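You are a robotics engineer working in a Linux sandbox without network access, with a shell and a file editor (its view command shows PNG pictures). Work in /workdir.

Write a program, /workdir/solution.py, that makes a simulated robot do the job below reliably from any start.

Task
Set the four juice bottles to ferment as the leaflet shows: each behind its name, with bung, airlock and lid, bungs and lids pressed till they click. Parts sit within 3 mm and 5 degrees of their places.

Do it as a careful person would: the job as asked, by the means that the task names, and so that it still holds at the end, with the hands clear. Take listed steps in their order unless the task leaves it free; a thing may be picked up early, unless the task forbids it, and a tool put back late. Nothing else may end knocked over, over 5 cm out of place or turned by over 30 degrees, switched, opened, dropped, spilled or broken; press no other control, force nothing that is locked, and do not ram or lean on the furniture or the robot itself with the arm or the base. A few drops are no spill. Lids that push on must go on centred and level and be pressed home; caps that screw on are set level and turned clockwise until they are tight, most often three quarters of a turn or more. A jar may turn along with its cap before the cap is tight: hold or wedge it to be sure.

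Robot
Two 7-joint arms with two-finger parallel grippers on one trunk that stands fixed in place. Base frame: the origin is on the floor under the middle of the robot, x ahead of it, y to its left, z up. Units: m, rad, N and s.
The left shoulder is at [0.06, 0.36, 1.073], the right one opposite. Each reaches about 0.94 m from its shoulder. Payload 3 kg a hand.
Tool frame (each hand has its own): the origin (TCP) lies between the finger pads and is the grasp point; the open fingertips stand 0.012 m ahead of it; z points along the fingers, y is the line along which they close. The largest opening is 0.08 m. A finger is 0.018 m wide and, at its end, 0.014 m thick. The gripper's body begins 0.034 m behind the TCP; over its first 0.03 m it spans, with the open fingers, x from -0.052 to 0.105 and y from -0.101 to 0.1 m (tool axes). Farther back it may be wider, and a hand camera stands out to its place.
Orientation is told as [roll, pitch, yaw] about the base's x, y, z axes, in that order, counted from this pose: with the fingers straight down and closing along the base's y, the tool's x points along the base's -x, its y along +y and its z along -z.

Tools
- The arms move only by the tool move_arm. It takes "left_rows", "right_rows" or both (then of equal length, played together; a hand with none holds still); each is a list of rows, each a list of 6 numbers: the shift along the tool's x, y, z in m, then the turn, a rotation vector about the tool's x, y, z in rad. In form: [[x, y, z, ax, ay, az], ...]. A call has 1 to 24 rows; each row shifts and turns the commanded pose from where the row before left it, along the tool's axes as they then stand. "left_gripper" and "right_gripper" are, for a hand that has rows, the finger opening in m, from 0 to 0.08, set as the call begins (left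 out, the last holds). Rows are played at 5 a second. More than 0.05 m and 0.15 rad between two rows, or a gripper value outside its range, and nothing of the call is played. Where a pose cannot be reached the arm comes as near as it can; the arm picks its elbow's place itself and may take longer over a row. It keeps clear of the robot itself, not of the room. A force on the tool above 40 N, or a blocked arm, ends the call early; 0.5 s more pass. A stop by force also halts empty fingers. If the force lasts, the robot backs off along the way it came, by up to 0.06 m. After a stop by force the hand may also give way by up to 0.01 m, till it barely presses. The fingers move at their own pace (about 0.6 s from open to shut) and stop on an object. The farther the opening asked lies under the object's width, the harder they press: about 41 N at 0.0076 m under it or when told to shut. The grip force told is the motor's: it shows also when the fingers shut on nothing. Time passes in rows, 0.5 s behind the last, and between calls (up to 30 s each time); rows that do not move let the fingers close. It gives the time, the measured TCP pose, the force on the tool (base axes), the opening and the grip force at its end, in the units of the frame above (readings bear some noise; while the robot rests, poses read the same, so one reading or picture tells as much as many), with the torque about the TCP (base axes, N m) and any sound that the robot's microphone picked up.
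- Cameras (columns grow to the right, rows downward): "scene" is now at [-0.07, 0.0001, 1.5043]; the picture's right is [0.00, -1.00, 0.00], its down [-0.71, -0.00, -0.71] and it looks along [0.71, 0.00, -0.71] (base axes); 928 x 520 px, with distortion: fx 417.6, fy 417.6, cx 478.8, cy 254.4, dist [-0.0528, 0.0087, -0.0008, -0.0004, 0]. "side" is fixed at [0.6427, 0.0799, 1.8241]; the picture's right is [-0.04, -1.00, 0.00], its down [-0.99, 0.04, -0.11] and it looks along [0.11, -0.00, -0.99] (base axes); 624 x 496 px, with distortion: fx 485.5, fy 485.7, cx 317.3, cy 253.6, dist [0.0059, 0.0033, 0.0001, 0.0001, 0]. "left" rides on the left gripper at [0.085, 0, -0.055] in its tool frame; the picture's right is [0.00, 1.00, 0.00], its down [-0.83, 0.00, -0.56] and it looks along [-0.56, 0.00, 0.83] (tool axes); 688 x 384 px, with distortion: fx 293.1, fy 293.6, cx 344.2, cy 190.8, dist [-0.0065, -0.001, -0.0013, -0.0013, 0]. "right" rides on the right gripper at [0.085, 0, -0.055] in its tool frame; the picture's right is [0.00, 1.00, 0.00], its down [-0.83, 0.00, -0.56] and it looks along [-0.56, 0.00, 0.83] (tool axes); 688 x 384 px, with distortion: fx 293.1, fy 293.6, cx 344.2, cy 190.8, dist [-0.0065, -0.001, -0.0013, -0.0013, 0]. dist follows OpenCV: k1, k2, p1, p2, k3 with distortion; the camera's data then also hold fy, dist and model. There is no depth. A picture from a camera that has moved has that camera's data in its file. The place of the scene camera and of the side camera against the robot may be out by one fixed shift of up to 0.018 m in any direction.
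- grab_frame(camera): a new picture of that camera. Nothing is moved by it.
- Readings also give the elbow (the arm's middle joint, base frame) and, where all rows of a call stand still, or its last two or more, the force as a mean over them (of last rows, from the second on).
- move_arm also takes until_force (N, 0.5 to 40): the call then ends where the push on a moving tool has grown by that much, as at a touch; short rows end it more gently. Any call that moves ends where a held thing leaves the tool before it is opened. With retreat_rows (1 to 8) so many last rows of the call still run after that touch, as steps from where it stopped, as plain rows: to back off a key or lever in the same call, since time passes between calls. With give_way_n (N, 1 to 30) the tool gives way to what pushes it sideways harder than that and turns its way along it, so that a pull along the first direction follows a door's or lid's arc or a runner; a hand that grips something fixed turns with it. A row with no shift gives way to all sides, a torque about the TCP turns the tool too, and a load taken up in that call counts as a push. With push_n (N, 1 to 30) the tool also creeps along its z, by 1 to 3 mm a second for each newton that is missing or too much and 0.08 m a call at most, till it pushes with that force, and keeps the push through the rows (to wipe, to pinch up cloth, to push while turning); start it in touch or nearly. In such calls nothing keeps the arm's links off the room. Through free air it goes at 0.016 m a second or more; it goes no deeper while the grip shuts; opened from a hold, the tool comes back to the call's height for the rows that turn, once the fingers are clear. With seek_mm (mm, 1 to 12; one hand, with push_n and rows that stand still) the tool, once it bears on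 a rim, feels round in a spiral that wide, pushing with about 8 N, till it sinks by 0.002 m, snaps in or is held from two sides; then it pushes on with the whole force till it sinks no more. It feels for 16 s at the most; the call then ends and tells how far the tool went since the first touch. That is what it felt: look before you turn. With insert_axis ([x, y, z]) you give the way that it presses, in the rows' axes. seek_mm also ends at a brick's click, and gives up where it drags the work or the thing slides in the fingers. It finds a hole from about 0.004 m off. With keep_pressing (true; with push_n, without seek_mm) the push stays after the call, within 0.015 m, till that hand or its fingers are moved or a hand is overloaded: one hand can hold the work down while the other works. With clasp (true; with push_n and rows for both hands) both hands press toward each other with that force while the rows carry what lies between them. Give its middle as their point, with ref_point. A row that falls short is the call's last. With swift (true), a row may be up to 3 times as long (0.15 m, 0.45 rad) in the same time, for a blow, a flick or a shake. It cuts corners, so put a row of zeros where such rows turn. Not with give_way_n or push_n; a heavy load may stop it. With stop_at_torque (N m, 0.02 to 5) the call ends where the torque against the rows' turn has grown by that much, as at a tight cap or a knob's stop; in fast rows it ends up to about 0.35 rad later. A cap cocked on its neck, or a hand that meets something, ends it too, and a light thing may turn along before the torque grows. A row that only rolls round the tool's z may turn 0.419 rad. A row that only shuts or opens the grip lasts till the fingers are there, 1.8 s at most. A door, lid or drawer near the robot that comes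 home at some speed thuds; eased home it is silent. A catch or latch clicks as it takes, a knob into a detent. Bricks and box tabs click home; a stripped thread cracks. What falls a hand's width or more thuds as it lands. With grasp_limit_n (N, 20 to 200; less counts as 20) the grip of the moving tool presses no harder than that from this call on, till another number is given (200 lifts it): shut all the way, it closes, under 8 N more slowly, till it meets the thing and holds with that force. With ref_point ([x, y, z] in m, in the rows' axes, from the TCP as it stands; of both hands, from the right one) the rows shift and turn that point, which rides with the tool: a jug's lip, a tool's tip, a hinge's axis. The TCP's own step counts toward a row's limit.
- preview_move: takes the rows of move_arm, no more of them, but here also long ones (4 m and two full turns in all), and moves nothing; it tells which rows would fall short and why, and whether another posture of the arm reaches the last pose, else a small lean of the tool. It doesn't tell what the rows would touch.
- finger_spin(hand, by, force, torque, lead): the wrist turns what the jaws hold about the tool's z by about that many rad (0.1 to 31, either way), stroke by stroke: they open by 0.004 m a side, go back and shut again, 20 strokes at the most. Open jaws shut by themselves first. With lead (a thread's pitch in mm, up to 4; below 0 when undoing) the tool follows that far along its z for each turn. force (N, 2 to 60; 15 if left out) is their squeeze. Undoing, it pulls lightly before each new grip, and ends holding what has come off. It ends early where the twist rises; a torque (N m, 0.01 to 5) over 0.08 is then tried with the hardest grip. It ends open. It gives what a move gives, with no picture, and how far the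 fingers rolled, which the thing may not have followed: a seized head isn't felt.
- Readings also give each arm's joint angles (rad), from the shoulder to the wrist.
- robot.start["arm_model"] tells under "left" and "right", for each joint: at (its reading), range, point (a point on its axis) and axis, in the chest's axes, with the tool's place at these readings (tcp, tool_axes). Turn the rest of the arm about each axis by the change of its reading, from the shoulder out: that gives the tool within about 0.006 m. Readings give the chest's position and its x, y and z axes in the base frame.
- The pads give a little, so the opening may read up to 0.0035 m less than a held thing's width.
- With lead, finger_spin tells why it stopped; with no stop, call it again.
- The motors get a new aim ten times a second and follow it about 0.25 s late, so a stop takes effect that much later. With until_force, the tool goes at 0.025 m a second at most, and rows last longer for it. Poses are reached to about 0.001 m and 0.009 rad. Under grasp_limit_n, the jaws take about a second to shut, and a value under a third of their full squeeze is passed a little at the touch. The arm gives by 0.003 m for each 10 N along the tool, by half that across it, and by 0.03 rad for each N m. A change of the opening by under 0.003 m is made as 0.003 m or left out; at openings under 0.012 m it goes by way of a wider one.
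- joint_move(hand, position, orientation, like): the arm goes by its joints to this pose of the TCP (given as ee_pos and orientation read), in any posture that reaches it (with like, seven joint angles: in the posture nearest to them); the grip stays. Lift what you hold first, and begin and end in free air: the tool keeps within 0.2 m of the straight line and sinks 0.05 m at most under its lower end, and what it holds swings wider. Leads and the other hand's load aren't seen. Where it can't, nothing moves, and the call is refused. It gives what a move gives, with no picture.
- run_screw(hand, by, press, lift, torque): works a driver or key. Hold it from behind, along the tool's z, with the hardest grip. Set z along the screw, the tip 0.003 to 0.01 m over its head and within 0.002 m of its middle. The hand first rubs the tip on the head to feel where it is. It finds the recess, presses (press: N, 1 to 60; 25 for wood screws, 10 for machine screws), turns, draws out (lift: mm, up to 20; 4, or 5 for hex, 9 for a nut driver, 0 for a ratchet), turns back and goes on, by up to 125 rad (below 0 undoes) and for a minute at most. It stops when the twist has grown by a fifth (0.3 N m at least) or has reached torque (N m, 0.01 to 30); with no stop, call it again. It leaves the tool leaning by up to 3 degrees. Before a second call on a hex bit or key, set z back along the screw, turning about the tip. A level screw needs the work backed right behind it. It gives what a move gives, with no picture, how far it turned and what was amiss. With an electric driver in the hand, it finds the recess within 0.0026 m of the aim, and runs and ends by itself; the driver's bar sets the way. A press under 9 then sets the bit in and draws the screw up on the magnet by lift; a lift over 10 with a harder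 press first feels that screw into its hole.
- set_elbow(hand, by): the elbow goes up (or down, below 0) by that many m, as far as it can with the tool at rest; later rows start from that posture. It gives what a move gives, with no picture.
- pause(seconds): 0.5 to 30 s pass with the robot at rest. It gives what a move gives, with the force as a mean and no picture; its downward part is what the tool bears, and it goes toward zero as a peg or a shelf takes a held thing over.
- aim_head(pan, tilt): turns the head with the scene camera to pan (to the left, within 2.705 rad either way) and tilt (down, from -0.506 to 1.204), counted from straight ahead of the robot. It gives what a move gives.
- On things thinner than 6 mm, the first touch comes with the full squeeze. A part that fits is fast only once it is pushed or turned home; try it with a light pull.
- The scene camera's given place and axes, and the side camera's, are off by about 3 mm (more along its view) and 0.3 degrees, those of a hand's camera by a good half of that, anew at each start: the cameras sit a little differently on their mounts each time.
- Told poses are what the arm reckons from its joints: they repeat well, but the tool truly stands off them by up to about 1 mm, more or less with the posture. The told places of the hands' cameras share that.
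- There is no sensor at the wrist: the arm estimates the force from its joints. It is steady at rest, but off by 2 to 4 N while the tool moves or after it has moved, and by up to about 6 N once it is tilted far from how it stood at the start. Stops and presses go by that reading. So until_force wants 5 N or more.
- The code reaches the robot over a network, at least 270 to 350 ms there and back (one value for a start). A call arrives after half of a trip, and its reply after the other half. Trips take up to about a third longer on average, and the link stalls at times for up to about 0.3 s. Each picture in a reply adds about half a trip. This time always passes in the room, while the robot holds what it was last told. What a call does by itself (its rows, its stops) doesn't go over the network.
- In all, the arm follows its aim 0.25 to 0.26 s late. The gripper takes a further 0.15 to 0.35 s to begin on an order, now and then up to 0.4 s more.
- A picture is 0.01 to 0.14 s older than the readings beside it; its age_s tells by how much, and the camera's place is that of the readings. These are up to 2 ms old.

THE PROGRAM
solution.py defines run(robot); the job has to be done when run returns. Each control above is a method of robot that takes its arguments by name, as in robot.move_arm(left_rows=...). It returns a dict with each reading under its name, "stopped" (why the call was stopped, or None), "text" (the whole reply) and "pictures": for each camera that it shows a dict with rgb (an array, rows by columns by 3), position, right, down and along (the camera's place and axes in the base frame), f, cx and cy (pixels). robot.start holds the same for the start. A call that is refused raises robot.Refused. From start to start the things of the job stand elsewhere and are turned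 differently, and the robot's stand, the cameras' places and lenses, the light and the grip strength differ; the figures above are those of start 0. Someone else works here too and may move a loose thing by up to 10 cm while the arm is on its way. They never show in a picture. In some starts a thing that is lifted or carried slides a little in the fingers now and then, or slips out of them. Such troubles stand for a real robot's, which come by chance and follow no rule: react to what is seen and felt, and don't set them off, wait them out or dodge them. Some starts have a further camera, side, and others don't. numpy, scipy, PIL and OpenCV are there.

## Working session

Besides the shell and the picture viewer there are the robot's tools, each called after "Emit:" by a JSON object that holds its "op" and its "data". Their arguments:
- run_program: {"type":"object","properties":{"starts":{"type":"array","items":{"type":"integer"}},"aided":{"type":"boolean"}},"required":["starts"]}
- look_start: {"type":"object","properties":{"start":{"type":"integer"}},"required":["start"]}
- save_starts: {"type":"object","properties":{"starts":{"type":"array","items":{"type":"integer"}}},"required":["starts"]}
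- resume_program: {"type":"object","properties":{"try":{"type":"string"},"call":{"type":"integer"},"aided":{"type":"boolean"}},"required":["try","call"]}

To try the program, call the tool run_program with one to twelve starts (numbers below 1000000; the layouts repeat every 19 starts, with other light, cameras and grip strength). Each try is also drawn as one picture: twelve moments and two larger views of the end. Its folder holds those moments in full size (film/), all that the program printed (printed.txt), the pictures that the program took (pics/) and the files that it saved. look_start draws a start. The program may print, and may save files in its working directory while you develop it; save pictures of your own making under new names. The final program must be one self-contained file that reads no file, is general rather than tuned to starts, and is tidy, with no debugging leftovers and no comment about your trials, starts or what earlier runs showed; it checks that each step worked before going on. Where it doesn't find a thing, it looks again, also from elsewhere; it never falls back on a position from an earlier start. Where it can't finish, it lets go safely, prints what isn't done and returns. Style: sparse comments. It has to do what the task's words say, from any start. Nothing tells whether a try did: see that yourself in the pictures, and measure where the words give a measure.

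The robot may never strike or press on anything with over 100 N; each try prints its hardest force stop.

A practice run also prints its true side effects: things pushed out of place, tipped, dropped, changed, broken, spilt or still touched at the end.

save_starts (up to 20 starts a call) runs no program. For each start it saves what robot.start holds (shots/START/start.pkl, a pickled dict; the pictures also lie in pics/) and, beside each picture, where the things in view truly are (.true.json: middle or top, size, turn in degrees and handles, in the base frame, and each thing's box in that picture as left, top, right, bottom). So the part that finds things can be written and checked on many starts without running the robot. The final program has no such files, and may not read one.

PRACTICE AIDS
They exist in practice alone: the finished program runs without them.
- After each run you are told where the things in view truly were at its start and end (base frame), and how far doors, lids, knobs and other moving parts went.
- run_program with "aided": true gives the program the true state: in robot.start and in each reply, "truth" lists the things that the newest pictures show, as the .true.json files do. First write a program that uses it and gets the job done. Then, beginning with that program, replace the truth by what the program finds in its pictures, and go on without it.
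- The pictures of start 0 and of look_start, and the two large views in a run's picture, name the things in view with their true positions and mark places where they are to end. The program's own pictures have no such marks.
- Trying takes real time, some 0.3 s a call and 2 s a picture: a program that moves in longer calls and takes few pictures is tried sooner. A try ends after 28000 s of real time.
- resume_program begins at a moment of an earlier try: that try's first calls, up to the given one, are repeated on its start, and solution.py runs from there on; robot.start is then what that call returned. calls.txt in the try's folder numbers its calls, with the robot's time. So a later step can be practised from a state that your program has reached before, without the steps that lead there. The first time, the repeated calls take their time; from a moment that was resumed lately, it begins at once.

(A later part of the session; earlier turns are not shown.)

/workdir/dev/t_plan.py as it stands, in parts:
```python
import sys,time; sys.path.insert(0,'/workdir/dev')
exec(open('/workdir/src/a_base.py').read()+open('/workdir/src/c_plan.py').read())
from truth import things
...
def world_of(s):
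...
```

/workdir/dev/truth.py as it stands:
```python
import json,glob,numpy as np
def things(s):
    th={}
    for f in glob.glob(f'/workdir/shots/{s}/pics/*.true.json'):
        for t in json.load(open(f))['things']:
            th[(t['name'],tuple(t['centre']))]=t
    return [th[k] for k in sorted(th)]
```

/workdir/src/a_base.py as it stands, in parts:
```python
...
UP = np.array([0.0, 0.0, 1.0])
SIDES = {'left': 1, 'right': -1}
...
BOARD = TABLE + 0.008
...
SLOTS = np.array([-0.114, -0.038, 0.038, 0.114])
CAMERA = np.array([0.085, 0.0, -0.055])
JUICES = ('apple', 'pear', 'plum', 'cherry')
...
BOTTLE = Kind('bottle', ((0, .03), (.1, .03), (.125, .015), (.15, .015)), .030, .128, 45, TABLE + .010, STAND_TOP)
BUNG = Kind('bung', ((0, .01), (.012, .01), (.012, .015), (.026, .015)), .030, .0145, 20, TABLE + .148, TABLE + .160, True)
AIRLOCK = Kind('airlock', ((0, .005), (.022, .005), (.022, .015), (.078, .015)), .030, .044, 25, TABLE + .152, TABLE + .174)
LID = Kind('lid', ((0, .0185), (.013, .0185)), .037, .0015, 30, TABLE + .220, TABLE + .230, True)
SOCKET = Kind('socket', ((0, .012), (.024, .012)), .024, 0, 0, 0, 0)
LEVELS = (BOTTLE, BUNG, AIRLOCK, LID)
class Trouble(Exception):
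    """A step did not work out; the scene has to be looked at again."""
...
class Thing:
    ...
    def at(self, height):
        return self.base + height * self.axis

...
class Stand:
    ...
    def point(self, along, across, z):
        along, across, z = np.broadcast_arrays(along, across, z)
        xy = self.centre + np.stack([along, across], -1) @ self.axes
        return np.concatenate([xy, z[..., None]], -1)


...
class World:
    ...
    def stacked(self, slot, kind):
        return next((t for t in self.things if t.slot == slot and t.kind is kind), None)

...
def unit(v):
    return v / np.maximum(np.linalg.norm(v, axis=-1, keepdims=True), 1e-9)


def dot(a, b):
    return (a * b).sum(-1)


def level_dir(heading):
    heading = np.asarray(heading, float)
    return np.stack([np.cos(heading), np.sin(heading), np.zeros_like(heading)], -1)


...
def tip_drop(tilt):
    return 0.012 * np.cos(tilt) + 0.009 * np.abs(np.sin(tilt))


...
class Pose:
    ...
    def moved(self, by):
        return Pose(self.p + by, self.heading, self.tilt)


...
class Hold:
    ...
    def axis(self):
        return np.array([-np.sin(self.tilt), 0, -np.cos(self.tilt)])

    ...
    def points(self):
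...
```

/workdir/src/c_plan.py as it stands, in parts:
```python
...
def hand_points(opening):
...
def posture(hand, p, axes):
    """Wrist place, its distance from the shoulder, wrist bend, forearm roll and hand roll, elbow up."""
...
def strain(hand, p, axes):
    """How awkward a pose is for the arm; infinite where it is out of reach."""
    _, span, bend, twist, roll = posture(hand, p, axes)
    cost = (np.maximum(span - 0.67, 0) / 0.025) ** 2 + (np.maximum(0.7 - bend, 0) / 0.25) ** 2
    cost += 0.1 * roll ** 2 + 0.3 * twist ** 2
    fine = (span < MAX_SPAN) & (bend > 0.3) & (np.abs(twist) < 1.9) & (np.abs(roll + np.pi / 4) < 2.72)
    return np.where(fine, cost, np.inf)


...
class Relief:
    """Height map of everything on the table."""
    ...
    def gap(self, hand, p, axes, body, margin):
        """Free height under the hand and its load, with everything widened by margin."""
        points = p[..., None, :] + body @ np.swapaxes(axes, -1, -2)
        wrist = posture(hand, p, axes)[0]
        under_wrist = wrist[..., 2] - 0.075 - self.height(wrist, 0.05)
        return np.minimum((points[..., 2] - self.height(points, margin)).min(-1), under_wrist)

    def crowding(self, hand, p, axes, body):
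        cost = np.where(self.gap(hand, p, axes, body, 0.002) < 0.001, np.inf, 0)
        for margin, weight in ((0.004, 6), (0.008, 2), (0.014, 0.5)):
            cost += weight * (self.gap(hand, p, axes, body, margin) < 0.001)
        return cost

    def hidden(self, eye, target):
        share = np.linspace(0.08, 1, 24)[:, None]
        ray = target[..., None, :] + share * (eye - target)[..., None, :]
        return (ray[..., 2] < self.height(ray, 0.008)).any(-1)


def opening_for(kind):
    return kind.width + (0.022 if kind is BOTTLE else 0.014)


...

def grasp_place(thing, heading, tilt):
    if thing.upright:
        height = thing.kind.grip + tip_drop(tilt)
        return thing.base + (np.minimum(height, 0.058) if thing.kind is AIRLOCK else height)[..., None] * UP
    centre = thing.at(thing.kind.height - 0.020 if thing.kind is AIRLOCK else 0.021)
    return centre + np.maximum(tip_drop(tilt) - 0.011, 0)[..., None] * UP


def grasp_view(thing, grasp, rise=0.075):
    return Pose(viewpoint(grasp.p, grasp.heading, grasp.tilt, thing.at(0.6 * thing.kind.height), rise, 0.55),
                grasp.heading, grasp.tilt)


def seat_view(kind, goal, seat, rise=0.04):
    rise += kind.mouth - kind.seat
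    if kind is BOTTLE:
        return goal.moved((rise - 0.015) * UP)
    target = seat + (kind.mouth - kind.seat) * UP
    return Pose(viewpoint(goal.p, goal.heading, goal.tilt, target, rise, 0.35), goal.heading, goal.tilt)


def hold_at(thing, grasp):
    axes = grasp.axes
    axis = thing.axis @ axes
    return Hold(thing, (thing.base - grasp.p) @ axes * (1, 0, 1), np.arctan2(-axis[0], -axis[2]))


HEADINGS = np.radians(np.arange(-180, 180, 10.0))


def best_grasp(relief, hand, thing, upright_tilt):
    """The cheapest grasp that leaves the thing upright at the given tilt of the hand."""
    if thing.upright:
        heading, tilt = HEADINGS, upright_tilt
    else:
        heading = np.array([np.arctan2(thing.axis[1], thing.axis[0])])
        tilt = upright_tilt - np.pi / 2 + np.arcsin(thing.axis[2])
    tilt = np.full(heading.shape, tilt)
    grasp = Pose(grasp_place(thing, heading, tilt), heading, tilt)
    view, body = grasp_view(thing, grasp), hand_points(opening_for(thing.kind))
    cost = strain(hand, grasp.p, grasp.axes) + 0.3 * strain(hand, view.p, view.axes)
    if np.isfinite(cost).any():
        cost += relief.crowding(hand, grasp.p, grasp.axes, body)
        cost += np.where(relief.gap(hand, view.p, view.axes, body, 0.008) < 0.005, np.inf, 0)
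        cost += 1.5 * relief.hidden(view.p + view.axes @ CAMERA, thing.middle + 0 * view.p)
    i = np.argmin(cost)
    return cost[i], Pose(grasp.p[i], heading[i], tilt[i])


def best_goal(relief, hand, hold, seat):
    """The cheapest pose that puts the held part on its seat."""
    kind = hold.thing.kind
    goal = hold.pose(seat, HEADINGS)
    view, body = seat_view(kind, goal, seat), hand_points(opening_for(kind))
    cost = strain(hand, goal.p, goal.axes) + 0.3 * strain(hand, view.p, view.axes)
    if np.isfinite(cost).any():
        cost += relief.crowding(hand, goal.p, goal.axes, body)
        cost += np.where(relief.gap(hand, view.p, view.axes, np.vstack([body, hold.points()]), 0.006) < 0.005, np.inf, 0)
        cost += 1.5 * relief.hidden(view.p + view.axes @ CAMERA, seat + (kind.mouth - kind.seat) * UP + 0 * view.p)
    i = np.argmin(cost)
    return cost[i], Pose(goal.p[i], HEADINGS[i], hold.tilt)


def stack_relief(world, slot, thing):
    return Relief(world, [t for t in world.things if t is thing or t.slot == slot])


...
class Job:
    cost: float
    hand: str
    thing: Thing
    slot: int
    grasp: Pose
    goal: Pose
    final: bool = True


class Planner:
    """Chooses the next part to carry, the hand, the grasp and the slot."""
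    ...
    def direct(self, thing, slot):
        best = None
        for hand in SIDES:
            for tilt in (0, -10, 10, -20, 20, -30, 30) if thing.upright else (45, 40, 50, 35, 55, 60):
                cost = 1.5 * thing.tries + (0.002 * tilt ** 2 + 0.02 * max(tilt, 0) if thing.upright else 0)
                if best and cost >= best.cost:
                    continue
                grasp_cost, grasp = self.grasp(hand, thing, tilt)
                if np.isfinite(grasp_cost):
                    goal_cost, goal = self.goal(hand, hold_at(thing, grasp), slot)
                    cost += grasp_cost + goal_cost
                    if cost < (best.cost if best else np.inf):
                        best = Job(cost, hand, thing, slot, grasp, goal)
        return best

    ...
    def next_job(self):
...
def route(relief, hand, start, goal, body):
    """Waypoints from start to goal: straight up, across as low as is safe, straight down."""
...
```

View /workdir/dev/a.png

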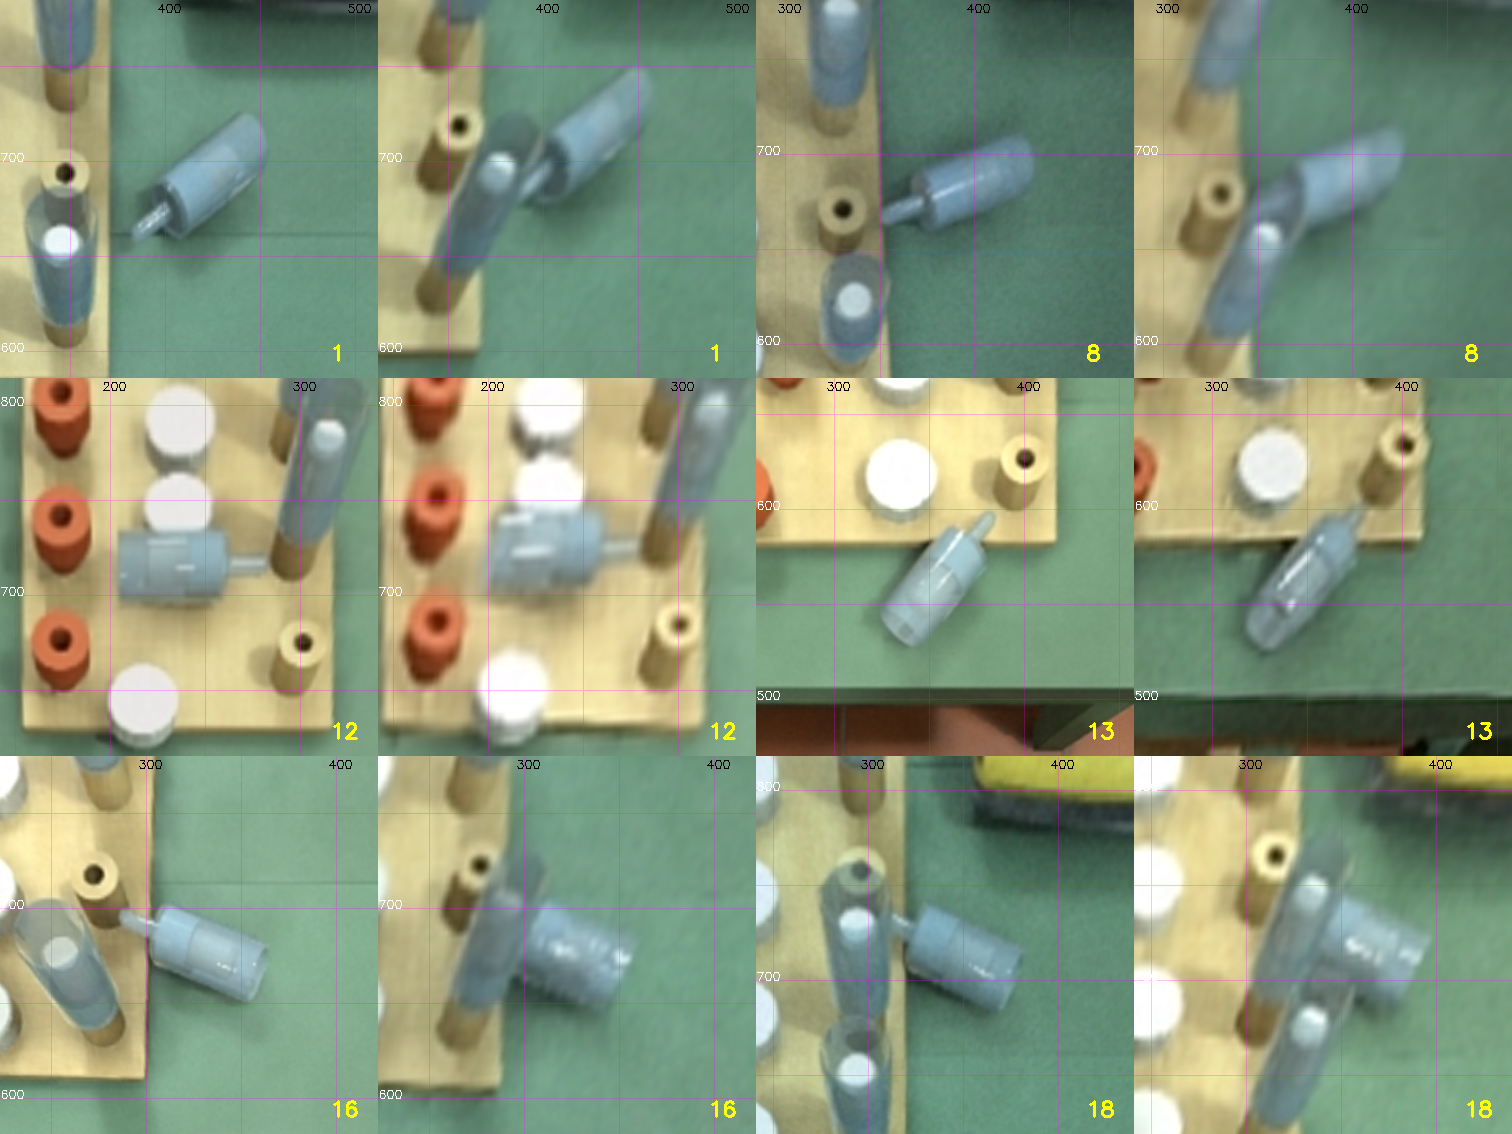

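```bash
cd /workdir; python3 - <<'E'
import re
s=open('src/c_plan.py').read()
a=s.index('def grasp_place('); b=s.index('def grasp_view(')
s=s[:a]+'''def grasp_options(thing, upright_tilt):
    """Grasp poses that leave the thing upright at this tilt of the hand, and what each costs."""
    kind = thing.kind
    if thing.upright:
        height = min(kind.grip + tip_drop(upright_tilt), 0.058 if kind is AIRLOCK else 1)
        p = np.tile(thing.base + height * UP, (len(HEADINGS), 1))
        return Pose(p, HEADINGS, upright_tilt), 0
    tilt = upright_tilt - np.pi / 2 + np.arcsin(thing.axis[2])
    along, depth = np.array([(a, d) for a in ((.058, .064, .069) if kind is AIRLOCK else (.021,))
                             for d in (.011, .008, .005)]).T
    p = thing.at(along[:, None]) + (tip_drop(tilt) - depth)[:, None] * UP
    heading = np.full(len(p), np.arctan2(thing.axis[1], thing.axis[0]))
    return Pose(p, heading, tilt), 300 * (.011 - depth) + 150 * (along - along.min())


'''+s[b:]
a=s.index('HEADINGS = '); b=s.index('def best_goal(')
s=s[:a]+'''def best_grasp(relief, hand, thing, upright_tilt):
    grasp, cost = grasp_options(thing, upright_tilt)
    view = grasp_view(thing, grasp)
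    cost += strain(hand, grasp.p, grasp.axes) + 0.3 * strain(hand, view.p, view.axes)
    best = np.inf, None, None
    if np.isfinite(cost).any():
        cost += 1.5 * relief.hidden(view.p + view.axes @ CAMERA, thing.middle + 0 * view.p)
        for opening, extra in ((opening_for(thing.kind), 0), (thing.kind.width + 0.008, 3)):
            body = hand_points(opening)
            total = cost + extra + relief.crowding(hand, grasp.p, grasp.axes, body)
            total[relief.gap(hand, view.p, view.axes, body, 0.008) < 0.005] = np.inf
            i = np.argmin(total)
            if total[i] < best[0]:
                best = total[i], Pose(grasp.p[i], grasp.heading[i], grasp.tilt), opening
            if best[0] < cost.min() + 3:
                break
    return best


'''+s[b:]
s=s.replace("def opening_for(kind):","HEADINGS = np.radians(np.arange(-180, 180, 10.0))\n\n\ndef opening_for(kind):")
s=s.replace("grasp_cost, grasp = self.grasp","grasp_cost, grasp, opening = self.grasp").replace("Job(cost, hand, thing, slot, grasp, goal)","Job(cost, hand, thing, slot, grasp, opening, goal)").replace("    grasp: Pose\n    goal: Pose","    grasp: Pose\n    opening: float\n    goal: Pose")
s=s.replace("(45, 40, 50, 35, 55, 60)","(45, 40, 50, 35, 55, 60, 65)")
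open('src/c_plan.py','w').write(s)
E
cat >> dev/t_plan.py <<'E'
E
python3 dev/t_plan.py 12 13 1 8 16 18 | grep -A3 layout | grep -v "bottle\|bung"; python3 - <<'E'
import sys; sys.argv=['x']; sys.path.insert(0,'/workdir/dev')
from t_plan import *
for s in (12,13):
    w=world_of(s); t=[t for t in w.things if not t.upright][0]
    w.things=[x for x in w.things if x.kind is not BUNG]
    for hand in SIDES:
        for tilt in (35,45,55,65):
            g,c=grasp_options(t,np.radians(tilt)); v=grasp_view(t,g)
            print(s,hand,tilt,[np.round(x[0],2) for x in posture(hand,g.p,g.axes)[1:]],[np.round(x[0],2) for x in posture(hand,v.p,v.axes)[1:]],best_grasp(Relief(w,[t]),hand,t,np.radians(tilt))[0])
E
```

```text
layout 12
   airlock r3* c10.6 t-0 h0>30 | l0 c2.6 t20 h20>-20 | r2LY c10.2 t55 h91>110 | r1 c2.5 t-20 h40>-160 | r3 c0.7 t10 h0>30 
--
layout 13
   airlock l3LY c8.2 t60 h141>-90 | r2 c0.0 t-0 h0>20 | r1 c0.0 t-0 h0>20 | r0 c0.2 t-10 h0>20 
--
layout 1
   airlock r2LY c1.1 t55 h-51>100 | r3 c1.3 t10 h-40>20 | r0 c0.0 t-0 h0>30 | r1 c0.4 t-10 h0>90 
--
layout 8
   airlock r2LY c0.8 t40 h-68>-10 | r0* c10.7 t-0 h0>40 | l3 c2.7 t-20 h-30>170 | r1 c0.7 t-10 h0>-80 | r0 c0.3 t-10 h0>-20 
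--
layout 16
   airlock r2LY c1.4 t40 h-113>80 | l3 c5.7 t30 h-30>-60 | r1 c0.3 t-0 h10>-40 | r0 c0.5 t10 h10>40 
--
layout 18
   airlock r1LY c1.9 t40 h-117>80 | r0 c4.2 t-30 h-20>-160 | r2 c0.5 t10 h40>40 | r3 c0.4 t-10 h10>110 
12 left 35 [np.float64(0.73), np.float64(0.78), np.float64(-1.17), np.float64(1.46)] [np.float64(0.7), np.float64(0.77), np.float64(-1.27), np.float64(1.31)] inf
12 left 45 [np.float64(0.73), np.float64(0.78), np.float64(-0.91), np.float64(1.68)] [np.float64(0.7), np.float64(0.74), np.float64(-0.99), np.float64(1.54)] inf
12 left 55 [np.float64(0.74), np.float64(0.82), np.float64(-0.65), np.float64(1.87)] [np.float64(0.71), np.float64(0.79), np.float64(-0.7), np.float64(1.79)] inf
12 left 65 [np.float64(0.75), np.float64(0.91), np.float64(-0.42), np.float64(2.04)] [np.float64(0.72), np.float64(1.01), np.float64(-0.4), np.float64(2.06)] inf
12 right 35 [np.float64(0.67), np.float64(1.39), np.float64(-0.87), np.float64(-0.72)] [np.float64(0.67), np.float64(1.49), np.float64(-0.83), np.float64(-0.78)] inf
12 right 45 [np.float64(0.65), np.float64(1.22), np.float64(-0.78), np.float64(-0.75)] [np.float64(0.65), np.float64(1.33), np.float64(-0.73), np.float64(-0.8)] inf
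12 right 55 [np.float64(0.64), np.float64(1.05), np.float64(-0.68), np.float64(-0.81)] [np.float64(0.64), np.float64(1.17), np.float64(-0.62), np.float64(-0.85)] 9.204323230069312
12 right 65 [np.float64(0.62), np.float64(0.9), np.float64(-0.55), np.float64(-0.91)] [np.float64(0.62), np.float64(1.01), np.float64(-0.5), np.float64(-0.94)] inf
13 left 35 [np.float64(0.7), np.float64(0.27), np.float64(2.23), np.float64(-2.19)] [np.float64(0.65), np.float64(0.3), np.float64(2.41), np.float64(-1.78)] inf
13 left 45 [np.float64(0.7), np.float64(0.21), np.float64(1.38), np.float64(-2.56)] [np.float64(0.65), np.float64(0.22), np.float64(1.86), np.float64(-2.44)] inf
13 left 55 [np.float64(0.71), np.float64(0.35), np.float64(0.47), np.float64(-2.48)] [np.float64(0.66), np.float64(0.26), np.float64(0.65), np.float64(-2.35)] inf
13 left 65 [np.float64(0.72), np.float64(0.7), np.float64(0.19), np.float64(-2.72)] [np.float64(0.68), np.float64(0.52), np.float64(0.25), np.float64(-2.65)] inf
13 right 35 [np.float64(0.42), np.float64(0.85), np.float64(-2.15), np.float64(-0.2)] [np.float64(0.37), np.float64(0.81), np.float64(-2.01), np.float64(-0.32)] inf
13 right 45 [np.float64(0.43), np.float64(0.63), np.float64(-2.12), np.float64(-0.31)] [np.float64(0.38), np.float64(0.6), np.float64(-1.95), np.float64(-0.47)] inf
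13 right 55 [np.float64(0.44), np.float64(0.43), np.float64(-2.03), np.float64(-0.51)] [np.float64(0.39), np.float64(0.42), np.float64(-1.82), np.float64(-0.71)] inf
13 right 65 [np.float64(0.43), np.float64(0.27), np.float64(-1.95), np.float64(-1.0)] [np.float64(0.38), np.float64(0.27), np.float64(-1.61), np.float64(-1.22)] inf
```

```bash
cd /workdir; sed -i 's/(np.abs(twist) < 1.9)/(np.abs(twist) < 2.3)/' src/c_plan.py
cat > src/d_arm.py <<'E'
# ---------------------------------------------------------------- arms

class Arm:
    """Keeps track of the commanded pose, since rows are steps from it."""

    def __init__(self, robot, hand):
        self.robot, self.hand = robot, hand
        self.read(robot.start)
        self.resync()

    def read(self, reply):
        hand = self.hand
        self.p = np.array(reply[hand + '_ee_pos'])
        self.axes = Rotation.from_euler('xyz', reply[hand + '_orientation']).as_matrix() * (-1, 1, -1)
        self.force = np.array(reply.get(hand + '_mean force') or reply[hand + '_ft_force'])
        self.width = reply[hand + '_grip_width']
        self.stopped = reply['stopped']
        self.short = 'out of reach' in reply['text']
        self.clicked = 'snap' in str(reply.get('heard')) or 'click' in str(reply.get('heard'))

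    def resync(self):
        self.aim_p, self.aim_axes = self.p, self.axes

    @property
    def pose(self):
        x, y, z = self.aim_axes.T
        ahead = np.cross(y, UP)
        return Pose(self.aim_p, np.arctan2(ahead[1], ahead[0]), np.arctan2(-x[2], -z[2]))

    def steps_to(self, pose, step):
        turn = Rotation.from_matrix(self.aim_axes.T @ pose.axes).as_rotvec()
        return max(np.linalg.norm(pose.p - self.aim_p) / step, np.linalg.norm(turn) / 0.14), turn

    def rows(self, pose, step=0.045):
        count, turn = self.steps_to(pose, step)
        count = max(1, int(np.ceil(count - 1e-6)))
        rows, shift = [], (pose.p - self.aim_p) / count
        for _ in range(count):
            rows.append([*map(float, shift @ self.aim_axes), *map(float, turn / count)])
            self.aim_axes = self.aim_axes @ Rotation.from_rotvec(turn / count).as_matrix()
        self.aim_p, self.aim_axes = pose.p, pose.axes
        return rows

    def play(self, rows, opening=None, **options):
        if opening is not None:
            options[self.hand + '_gripper'] = float(opening)
        for i in range(0, len(rows), 24):
            self.read(self.robot.move_arm(**{self.hand + '_rows': rows[i:i + 24]}, **options))
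            if self.stopped or self.short:
                break
        if self.short or (self.stopped and 'as much as was asked' not in self.stopped):
            self.resync()
            raise Trouble(self.stopped or 'a pose was out of reach')

    def move(self, pose, step=0.045, opening=None):
        self.play(self.rows(pose, step) + still(2), opening)

    def follow(self, path, goal, opening=None):
        rows = self.rows(path[0])
        rows += still(1) if np.abs(rows).max() > 0.004 else []
        for pose, after in zip(path[1:], path[2:] + [None]):
            if after is None or self.steps_to(after, 0.045)[0] > 1:
                rows += self.rows(pose)
        if path[-1].p[2] > goal.p[2] + 0.001:
            rows += still(1)
        self.play(rows + self.rows(goal) + still(2), opening)
        if np.linalg.norm(self.p - goal.p) > 0.003:
            self.resync()
            self.move(goal)

    def feel(self, goal, force, slow=0.006):
        """Goes to goal until something is touched, slowly on the last stretch; true at a touch."""
        start, way = self.aim_p, unit(goal.p - self.aim_p)
        rows = self.rows(goal.moved(-slow * way), 0.005) if dot(goal.p - start, way) > slow else []
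        self.play(rows + self.rows(goal, 0.0016), until_force=force)
        if self.stopped:
            self.aim_p = start + dot(self.p - start, way) * way
        return bool(self.stopped)

    def close(self, squeeze):
        self.play(still(8), 0.0, grasp_limit_n=squeeze)

    def open(self, opening):
        self.play(still(4), opening)

    def raise_elbow(self):
        self.read(self.robot.set_elbow(hand=self.hand, by=0.3))
        self.resync()


def still(count):
    return [[0.0] * 6] * count


E
cat > src/e_task.py <<'E'
# ---------------------------------------------------------------- the job

class Worker:
    def __init__(self, robot):
        self.arms = {hand: Arm(robot, hand) for hand in SIDES}
        self.eyes = Eyes(robot)
        self.world = World()

    def travel(self, arm, goal, opening=None, hold=None):
        body = hand_points(max(arm.width, opening or 0))
        if hold:
            body = np.vstack([body, hold.points()])
        relief = Relief(self.world, [hold.thing] if hold else [])
        for last in (False, True):
            try:
                return arm.follow(route(relief, arm.hand, arm.pose, goal, body), goal, opening)
            except Trouble:
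                if last or arm.stopped:
                    raise
                arm.raise_elbow()

    def park(self, arm):
        spot = Pose(np.array([0.45, 0.52 * SIDES[arm.hand], 1.06]), 0.0, 0.0)
        if np.linalg.norm(arm.p - spot.p) > 0.01:
            self.travel(arm, spot)

    def take_turn(self, hand):
        for other in self.arms.values():
            if other.hand != hand:
                self.park(other)
        return self.arms[hand]

    def survey(self):
        views = []
        for hand, side in SIDES.items():
            arm = self.take_turn(hand)
            for x, y, tilt in ((0.62, 0.36, -15), (0.62, 0.08, -15), (0.72, 0.22, -25)):
                self.travel(arm, Pose(np.array([x, y * side, 1.05]), 0.0, np.radians(tilt)), 0.08)
                views.append(self.eyes.look(arm, 'survey'))
        self.eyes.chart(self.world, views)

    def pick(self, arm, job):
        thing, grasp, opening = job.thing, job.grasp, job.opening
        kind = thing.kind
        for _ in range(4):
            self.travel(arm, grasp_view(thing, grasp), opening)
            before = thing.middle
            if not self.eyes.locate(arm, self.world, thing):
                raise Trouble(f'the {kind.name} is not where it was')
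            if np.linalg.norm(thing.middle - before) < 0.008:
                grasp = self.regrasp(arm, job, grasp, before)
                break
            raise Trouble(f'the {kind.name} has moved')
        clear = Relief(World(things=[thing])).top.max() + 0.008 + tip_drop(grasp.tilt) - grasp.p[2]
        rows = arm.rows(grasp.moved((arm.aim_p[2] - grasp.p[2]) * UP)) + arm.rows(grasp.moved(clear * UP))
        arm.play(rows + still(2))
        before = thing.middle
        if not self.eyes.locate(arm, self.world, thing, 'near') or np.linalg.norm(thing.middle - before) > 0.004:
            raise Trouble(f'the {kind.name} has moved')
        error = (arm.p - arm.aim_p) * (1, 1, 0)
        arm.aim_p = arm.aim_p + error
        arm.play(arm.rows(grasp.moved(clear * UP)))
        if arm.feel(grasp, 7):
            if arm.p[2] > grasp.p[2] + 0.006:
                raise Trouble('the fingers met something')
            arm.move(arm.pose.moved(0.001 * UP))
        arm.close(kind.squeeze)
        self.eyes.look(arm, 'closed')
        if not (0.019 if kind is BUNG else kind.width - 0.004) < arm.width < kind.width + 0.003:
            raise Trouble(f'the {kind.name} was missed')
        hold = hold_at(thing, Pose(arm.p, grasp.heading, grasp.tilt))
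        arm.move(arm.pose.moved(0.05 * UP), 0.02)
        self.eyes.inspect(arm, hold, 'lifted')
        thing.slot = None
        return hold

    def regrasp(self, arm, job, grasp, before):
        return grasp.moved(job.thing.middle - before)

    def place(self, arm, hold, job):
        world, thing, slot = self.world, hold.thing, job.slot
        kind = thing.kind
        for _ in range(3):
            seat = world.seat(slot, kind)
            cost, goal = best_goal(stack_relief(world, slot, thing), arm.hand, hold, seat)
            if not np.isfinite(cost):
                raise Trouble('the place cannot be reached')
            self.travel(arm, seat_view(kind, goal, seat), hold=hold)
            self.eyes.inspect(arm, hold, 'hover', world, slot)
            if np.linalg.norm(world.seat(slot, kind) - seat) < 0.008:
                break
        seat = world.seat(slot, kind)
        goal = hold.pose(seat, goal.heading)
        over = goal.moved((kind.mouth - kind.seat + 0.008) * UP)
        arm.play(arm.rows(over.moved((arm.aim_p[2] - over.p[2]) * UP)) + arm.rows(over) + still(2))
        self.eyes.inspect(arm, hold, 'over', world, slot)
        arm.aim_p = arm.aim_p + (arm.p - arm.aim_p) * (1, 1, 0)
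        arm.play(arm.rows(over))
        arm.feel(goal.moved(-0.004 * UP), 8, 0.012 if kind is not BUNG else 0.02)
        left = arm.p[2] - goal.p[2]
        note('seated', kind.name, 'left %.1f' % (1000 * left))
        if left > 0.005:
            raise Trouble(f'the {kind.name} did not go in')
        if job.final and kind.clicks:
            if not self.press(arm):
                note('NO CLICK')
        arm.open(opening_for(kind))
        thing.base, thing.axis, thing.slot, thing.home = seat, UP.copy(), slot, job.final
        view = grasp_view(thing, goal, 0.06)
        arm.play(arm.rows(goal.moved(0.06 * UP), 0.03) + arm.rows(view) + still(2))
        self.eyes.locate(arm, world, thing, 'after')

    def press(self, arm):
        """Pushes down by steps until the click, then takes the push off again."""
        start, top, clicked = arm.pose, arm.p[2], arm.clicked
        arm.play(still(2))
        rest = arm.force[2]
        for depth in np.arange(0.008, 0.030, 0.003):
            if clicked or arm.force[2] - rest > 31 or arm.force[2] > 33:
                break
            arm.play(arm.rows(start.moved(-depth * UP), 0.002) + still(2))
            clicked = arm.clicked
        note('press', 'clicked' if clicked else 'silent', 'F', (arm.force - (0, 0, rest)).round(1), 'sank %.1f' % (1000 * (top - arm.p[2])))
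        arm.move(start.moved((arm.p[2] - start.p[2]) * UP), 0.004)
        return clicked

    def work(self):
        self.survey()
        for kind in LEVELS:
            for _ in range(14):
                job = Planner(self.world, kind).next_job()
                if not job:
                    break
                note('JOB', kind.name, job.hand, job.slot, job.final, 'cost %.1f' % job.cost, job.grasp.p, 'tilt %.0f %.0f' % (np.degrees(job.grasp.tilt), np.degrees(job.goal.tilt)), 'head %.0f %.0f' % (np.degrees(job.grasp.heading), np.degrees(job.goal.heading)))
                arm = self.take_turn(job.hand)
                try:
                    self.place(arm, self.pick(arm, job), job)
                except Trouble as trouble:
                    note('TROUBLE', trouble)
                    self.eyes.look(arm, 'trouble')
                    job.thing.tries += 1
                    arm.open(opening_for(kind))
                    arm.move(arm.pose.moved(0.04 * UP))
                    self.survey()
        for arm in self.arms.values():
            self.park(arm)


def run(robot):
    Worker(robot).work()
E
cat > src/z_aided.py <<'E'

import pickle, time, copy, traceback
np.set_printoptions(precision=4, suppress=True, linewidth=200)
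LOG = []
STATE = {'n': 0, 'clock': 0, 'truth': {}}


def note(*a):
    print('[%d %.0fs]' % (STATE['n'], STATE['clock']), *a)


class Spy:
    def __init__(s, robot):
        s._r = robot; s.start = robot.start; s.Refused = robot.Refused

    def __getattr__(s, name):
        f = getattr(s._r, name)

        def call(**k):
            STATE['n'] += 1
            r = f(**k)
            STATE['clock'] = r.get('clock', STATE['clock'])
            if r.get('stopped') and 'as much as' not in r['stopped'] or 'out of reach' in r['text']:
                note('!!', name, r['stopped'], [x for x in r if 'reach' in x], [r[h + '_joint angles'] for h in SIDES if h + '_rows' in k])
            if r.get('heard') and set(r['heard'].split(', ')) != {'snap'}:
                note('heard', r['heard'])
            LOG.append(dict(n=STATE['n'], call=name, args={a: (len(b) if 'rows' in a and a != 'retreat_rows' else b) for a, b in k.items()},
                            reply={a: b for a, b in r.items() if a not in ('pictures', 'text')}))
            return r
        return call


def kind_of(n):
    return BOTTLE if 'bottle' in n else LID if 'lid' in n else BUNG if 'bung' in n else AIRLOCK


def plain(t):
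    return dict(kind=t.kind.name, base=t.base.copy(), axis=t.axis.copy(), juice=t.juice, slot=t.slot, home=t.home)


class Eyes:
    def __init__(s, robot):
        s.robot = robot

    def look(s, arm, tag, **ctx):
        r = s.robot.grab_frame(camera=arm.hand)
        LOG[-1].update(tag=tag, hand=arm.hand, p=arm.p, axes=arm.axes, width=arm.width, **ctx)
        return r['truth']

    def thing(s, t, old=None):
        k, c, a = kind_of(t['name']), np.array(t['centre']), UP.copy()
        if t['tilt'] > 45:
            a = level_dir(np.radians(t['yaw'] + 90))
            if old is not None and not old.upright:
                a = a * np.sign(dot(a, old.axis))
            elif c[2] > 0.74 and a[1] < 0 or c[2] < 0.74 and dot(a, c - s.board) < 0:
                a = -a
        if t['tilt'] > 135:
            a = -UP
        return Thing(k, c - a * k.height / 2, a, t['name'].split()[0] if k is BOTTLE else None)

    def chart(s, world, views):
        found = []
        for v in views + [s.robot.grab_frame(camera='scene')['truth']]:
            for t in v:
                if 'stand' in t['name']:
                    world.stand = Stand(np.array(t['centre'][:2]), np.radians(t['yaw']), JUICES)
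                elif not any(np.linalg.norm(np.array(t['centre']) - u['centre']) < .005 for u in found):
                    found.append(t)
        s.board = np.mean([t['centre'] for t in found if kind_of(t['name']) is AIRLOCK], 0)
        old = world.things
        world.things = [s.thing(t) for t in found]
        lids = sorted([t for t in world.things if t.kind is LID], key=lambda t: t.base[0])
        if len(lids) == 3:
            note('GUESSED LID')
            world.things.append(Thing(LID, lids[2].base + (lids[2].base - lids[0].base) / 2))
        for t in list(world.things):
            for o in old:
                if o.kind is t.kind and np.linalg.norm(o.middle - t.middle) < .01:
                    t.tries, t.home = o.tries, o.home
            for slot in range(4):
                if np.linalg.norm(t.base - world.stand.point(SLOTS[slot], 0, t.kind.seat)) < .008:
                    t.slot = slot
            if t.slot is None:
                t.home = False
                if t.kind is AIRLOCK and t.upright and not old:
                    world.things.append(Thing(SOCKET, np.r_[t.base[:2], BOARD]))
            if not t.upright:
                note('not upright', plain(t))
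        world.things += [t for t in old if t.kind is SOCKET]

    def nearest(s, truth, kind, at, juice=None):
        c = [t for t in truth if 'stand' not in t['name'] and kind_of(t['name']) is kind and (not juice or juice in t['name'])]
        t = min(c, key=lambda t: np.linalg.norm(t['centre'] - at), default=None)
        return t, (np.linalg.norm(t['centre'] - at) if t else 9)

    def locate(s, arm, world, thing, tag='far'):
        truth = s.look(arm, tag, thing=plain(thing), things=[plain(t) for t in world.things])
        t, d = s.nearest(truth, thing.kind, thing.middle, thing.juice)
        if d > .003:
            note('OFF', tag, thing.kind.name, thing.middle, t and (t['centre'], t['tilt']))
        if d > .03:
            return len(truth) == 16 and thing.kind is LID
        new = s.thing(t, thing)
        thing.base, thing.axis = new.base, new.axis
        return True

    def inspect(s, arm, hold, tag, world=None, slot=None):
        thing = hold.thing
        truth = s.look(arm, tag, thing=plain(thing), hold=(hold.base.copy(), hold.tilt), slot=slot, things=world and [plain(t) for t in world.things])
        mid = arm.p + arm.axes @ (hold.base + hold.axis * thing.kind.height / 2)
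        t, d = s.nearest(truth, thing.kind, mid, thing.juice)
        if d < .03:
            off = (t['centre'] - mid) @ arm.axes
            tilt = np.degrees(np.arccos(np.clip((arm.axes @ hold.axis)[2], -1, 1)))
            if d > .002 or abs(tilt - t['tilt']) > 1.6:
                note('SLID', tag, thing.kind.name, 'tool mm', (1000 * off).round(1), 'tilt', t['tilt'], 'expected %.0f' % tilt, 'width', arm.width)
                hold.base = hold.base + off * (1, 0, 1)
        else:
            note('not seen in hand', tag, arm.width, t and (t['centre'], t['tilt']))
        if world:
            before = world.seat(slot, thing.kind)
            for t in truth:
                if 'stand' in t['name']:
                    world.stand = Stand(np.array(t['centre'][:2]), np.radians(t['yaw']), JUICES)
            if thing.kind is not BOTTLE:
                under = world.stacked(slot, LEVELS[LEVELS.index(thing.kind) - 1])
                t, d = s.nearest(truth, under.kind, under.middle)
                if d < .04:
                    under.base = s.thing(t).base
            d = np.linalg.norm(world.seat(slot, thing.kind) - before)
            if d > .002:
                note('SEAT MOVED', tag, 1000 * d)


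def run(robot):
    t0 = time.time()
    try:
        Worker(Spy(robot)).work()
    except Exception:
        print(traceback.format_exc())
    pickle.dump(LOG, open('log.pkl', 'wb'))
    note('end, real %.0f s' % (time.time() - t0))
E
cat src/a_base.py src/c_plan.py src/d_arm.py src/e_task.py src/z_aided.py > solution.py; python3 -c "import solution"
```

```text
(no output)
```

Emit:
{"op": "run_program", "data": {"starts": [13], "aided": true}}

```text
start 13: the program ran to its end; ended at 646 s after 359 calls; force stops 0; side effects: none; picture: runs/008_start13/film.png
truly, at the start (base frame, m): oak bottle stand middle [0.685, -0.087, 0.742], turned 40.0 degrees; apple juice bottle middle [0.743, 0.291, 0.803], turned -93.0 degrees; clear airlock middle [0.569, -0.359, 0.735], turned -129.0 degrees; pear juice bottle middle [0.647, 0.297, 0.803], turned -93.0 degrees; clear airlock middle [0.681, -0.397, 0.769], turned -90.0 degrees; plum juice bottle middle [0.737, 0.195, 0.803], turned -93.0 degrees; clear airlock middle [0.744, -0.397, 0.769], turned -90.0 degrees; cherry juice bottle middle [0.626, 0.187, 0.803], turned 132.0 degrees; clear airlock middle [0.807, -0.397, 0.769], turned -90.0 degrees; bored bung middle [0.604, -0.254, 0.741], turned 82.0 degrees; white airlock lid middle [0.618, -0.335, 0.735], turned -90.0 degrees; bored bung middle [0.681, -0.273, 0.741], turned -90.0 degrees; white airlock lid middle [0.681, -0.335, 0.735], turned -90.0 degrees; bored bung middle [0.744, -0.273, 0.741], turned -90.0 degrees; white airlock lid middle [0.744, -0.335, 0.735], turned -90.0 degrees; bored bung middle [0.807, -0.273, 0.741], turned -90.0 degrees
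truly, at the end (base frame, m): oak bottle stand middle [0.685, -0.087, 0.742], turned 40.0 degrees; apple juice bottle middle [0.598, -0.161, 0.805], turned -123.0 degrees; clear airlock middle [0.772, -0.014, 0.911], turned -113.0 degrees; pear juice bottle middle [0.656, -0.112, 0.805], turned -124.0 degrees; clear airlock middle [0.598, -0.161, 0.911], turned -70.0 degrees; plum juice bottle middle [0.714, -0.062, 0.805], turned -75.0 degrees; clear airlock middle [0.656, -0.112, 0.911], turned -69.0 degrees; cherry juice bottle middle [0.772, -0.014, 0.805], turned 123.0 degrees; clear airlock middle [0.713, -0.062, 0.911], turned -70.0 degrees; bored bung middle [0.656, -0.112, 0.881], turned 152.0 degrees; white airlock lid middle [0.598, -0.161, 0.947], turned -70.0 degrees; bored bung middle [0.714, -0.062, 0.881], turned -91.0 degrees; white airlock lid middle [0.772, -0.014, 0.947], turned 41.0 degrees; bored bung middle [0.772, -0.014, 0.881], turned 51.0 degrees; white airlock lid middle [0.656, -0.112, 0.947], turned -110.0 degrees; bored bung middle [0.598, -0.161, 0.881], turned -111.0 degrees
bottle left 0.2
[76 146s] JOB bottle left 0 True cost 0.0 [0.743 0.291 0.868] tilt 0 -0 head -10 -40
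[92 176s] seated bottle left -0.1
[95 180s] JOB bung right 3 True cost 1.0 [ 0.744  -0.273   0.7559] tilt -10 -10 head 20 160
[113 220s] seated bung left 1.1
[116 225s] press clicked F [-2.5 -2.6 13.5] sank 1.0
[120 230s] JOB bung right 0 True cost 0.1 [ 0.807  -0.273   0.7545] tilt 0 -0 head 40 20
[136 260s] seated bung left 1.6
[139 266s] press clicked F [-2.7 -2.  19. ] sank 2.0
[143 271s] JOB bung right 2 True cost 0.4 [ 0.681  -0.273   0.7559] tilt -10 -10 head -40 -40
[159 299s] seated bung left 1.3
[163 306s] press clicked F [-3.5 -2.  17.6] sank 3.8
[167 312s] JOB bung right 1 True cost 0.9 [ 0.604  -0.254   0.7569] tilt -20 -20 head -40 40
[183 340s] seated bung left 1.1
[187 347s] press clicked F [-0.8  0.2 15.2] sank 5.5
[191 353s] JOB airlock right 3 True cost 2.9 [ 0.5542 -0.347   0.7386] tilt -50 40 head 141 80
[207 385s] seated airlock left -0.9
[210 390s] JOB airlock right 2 True cost 0.0 [ 0.807 -0.397  0.786] tilt 0 -0 head 0 20
[226 420s] seated airlock left 0.0
[229 424s] JOB airlock right 1 True cost 0.0 [ 0.744 -0.397  0.786] tilt 0 -0 head 0 20
[245 453s] seated airlock left 0.2
[248 457s] JOB airlock right 0 True cost 0.2 [ 0.681  -0.397   0.7874] tilt -10 -10 head 0 20
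[264 486s] seated airlock left -0.2
[267 490s] JOB lid right 3 True cost 1.2 [ 0.681  -0.335   0.7434] tilt -10 -10 head 40 170
[283 519s] seated lid left 1.7
[287 525s] press clicked F [-2.3 -3.  17.6] sank 1.3
[291 531s] JOB lid right 2 True cost 0.1 [ 0.807 -0.335  0.742] tilt 0 -0 head 40 10
[293 537s] OFF far lid [ 0.807 -0.335  0.735] ([0.744, -0.335, 0.735], 0)
[295 540s] OFF near lid [ 0.807 -0.335  0.735] ([0.744, -0.335, 0.735], 0)
[301 548s] not seen in hand lifted 0.0359 ([0.744, -0.335, 0.735], 0)
[303 553s] not seen in hand hover 0.0359 ([0.772, -0.014, 0.947], 0)
[305 555s] not seen in hand over 0.0359 ([0.772, -0.014, 0.947], 0)
[307 560s] seated lid left 2.0
[310 564s] press clicked F [-0.8 -0.3 14.8] sank 1.2
[314 571s] OFF after lid [ 0.713  -0.062   0.9465] ([0.772, -0.014, 0.947], 0)
[314 571s] JOB lid right 1 True cost 0.1 [ 0.744 -0.335  0.742] tilt 0 -0 head 40 20
[330 597s] seated lid left 1.8
[332 600s] press clicked F [-1.1 -1.1 11.1] sank 1.2
[336 606s] JOB lid right 0 True cost 0.3 [ 0.618  -0.335   0.7434] tilt -10 -10 head 0 20
[352 633s] seated lid left 1.7
[354 636s] press clicked F [-2.3 -1.3 11.8] sank 1.2
[359 646s] end, real 811 s
```

```bash
cd /workdir; ls runs/008_start13; head -12 runs/008_start13/printed.txt
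```

```text
calls.txt
film
film.png
log.pkl
pics
printed.txt
solution.py
[15 27s] GUESSED LID
[15 27s] not upright {'kind': 'airlock', 'base': array([ 0.5993, -0.3835,  0.735 ]), 'axis': array([-0.7771,  0.6293, -0.    ]), 'juice': None, 'slot': None, 'home': False}
[15 27s] JOB bottle left 2 True cost 0.5 [0.737  0.195  0.8694] tilt 10 10 head -50 -30
[32 62s] seated bottle left 0.1
[35 66s] JOB bottle right 3 True cost 0.4 [0.626  0.187  0.8694] tilt 10 10 head 40 30
[53 103s] seated bottle left 0.1
[56 108s] JOB bottle left 1 True cost 0.0 [0.647 0.297 0.868] tilt 0 -0 head -10 -40
[73 142s] seated bottle left 0.2
[76 146s] JOB bottle left 0 True cost 0.0 [0.743 0.291 0.868] tilt 0 -0 head -10 -40
[92 176s] seated bottle left -0.1
[95 180s] JOB bung right 3 True cost 1.0 [ 0.744  -0.273   0.7559] tilt -10 -10 head 20 160
[113 220s] seated bung left 1.1
```

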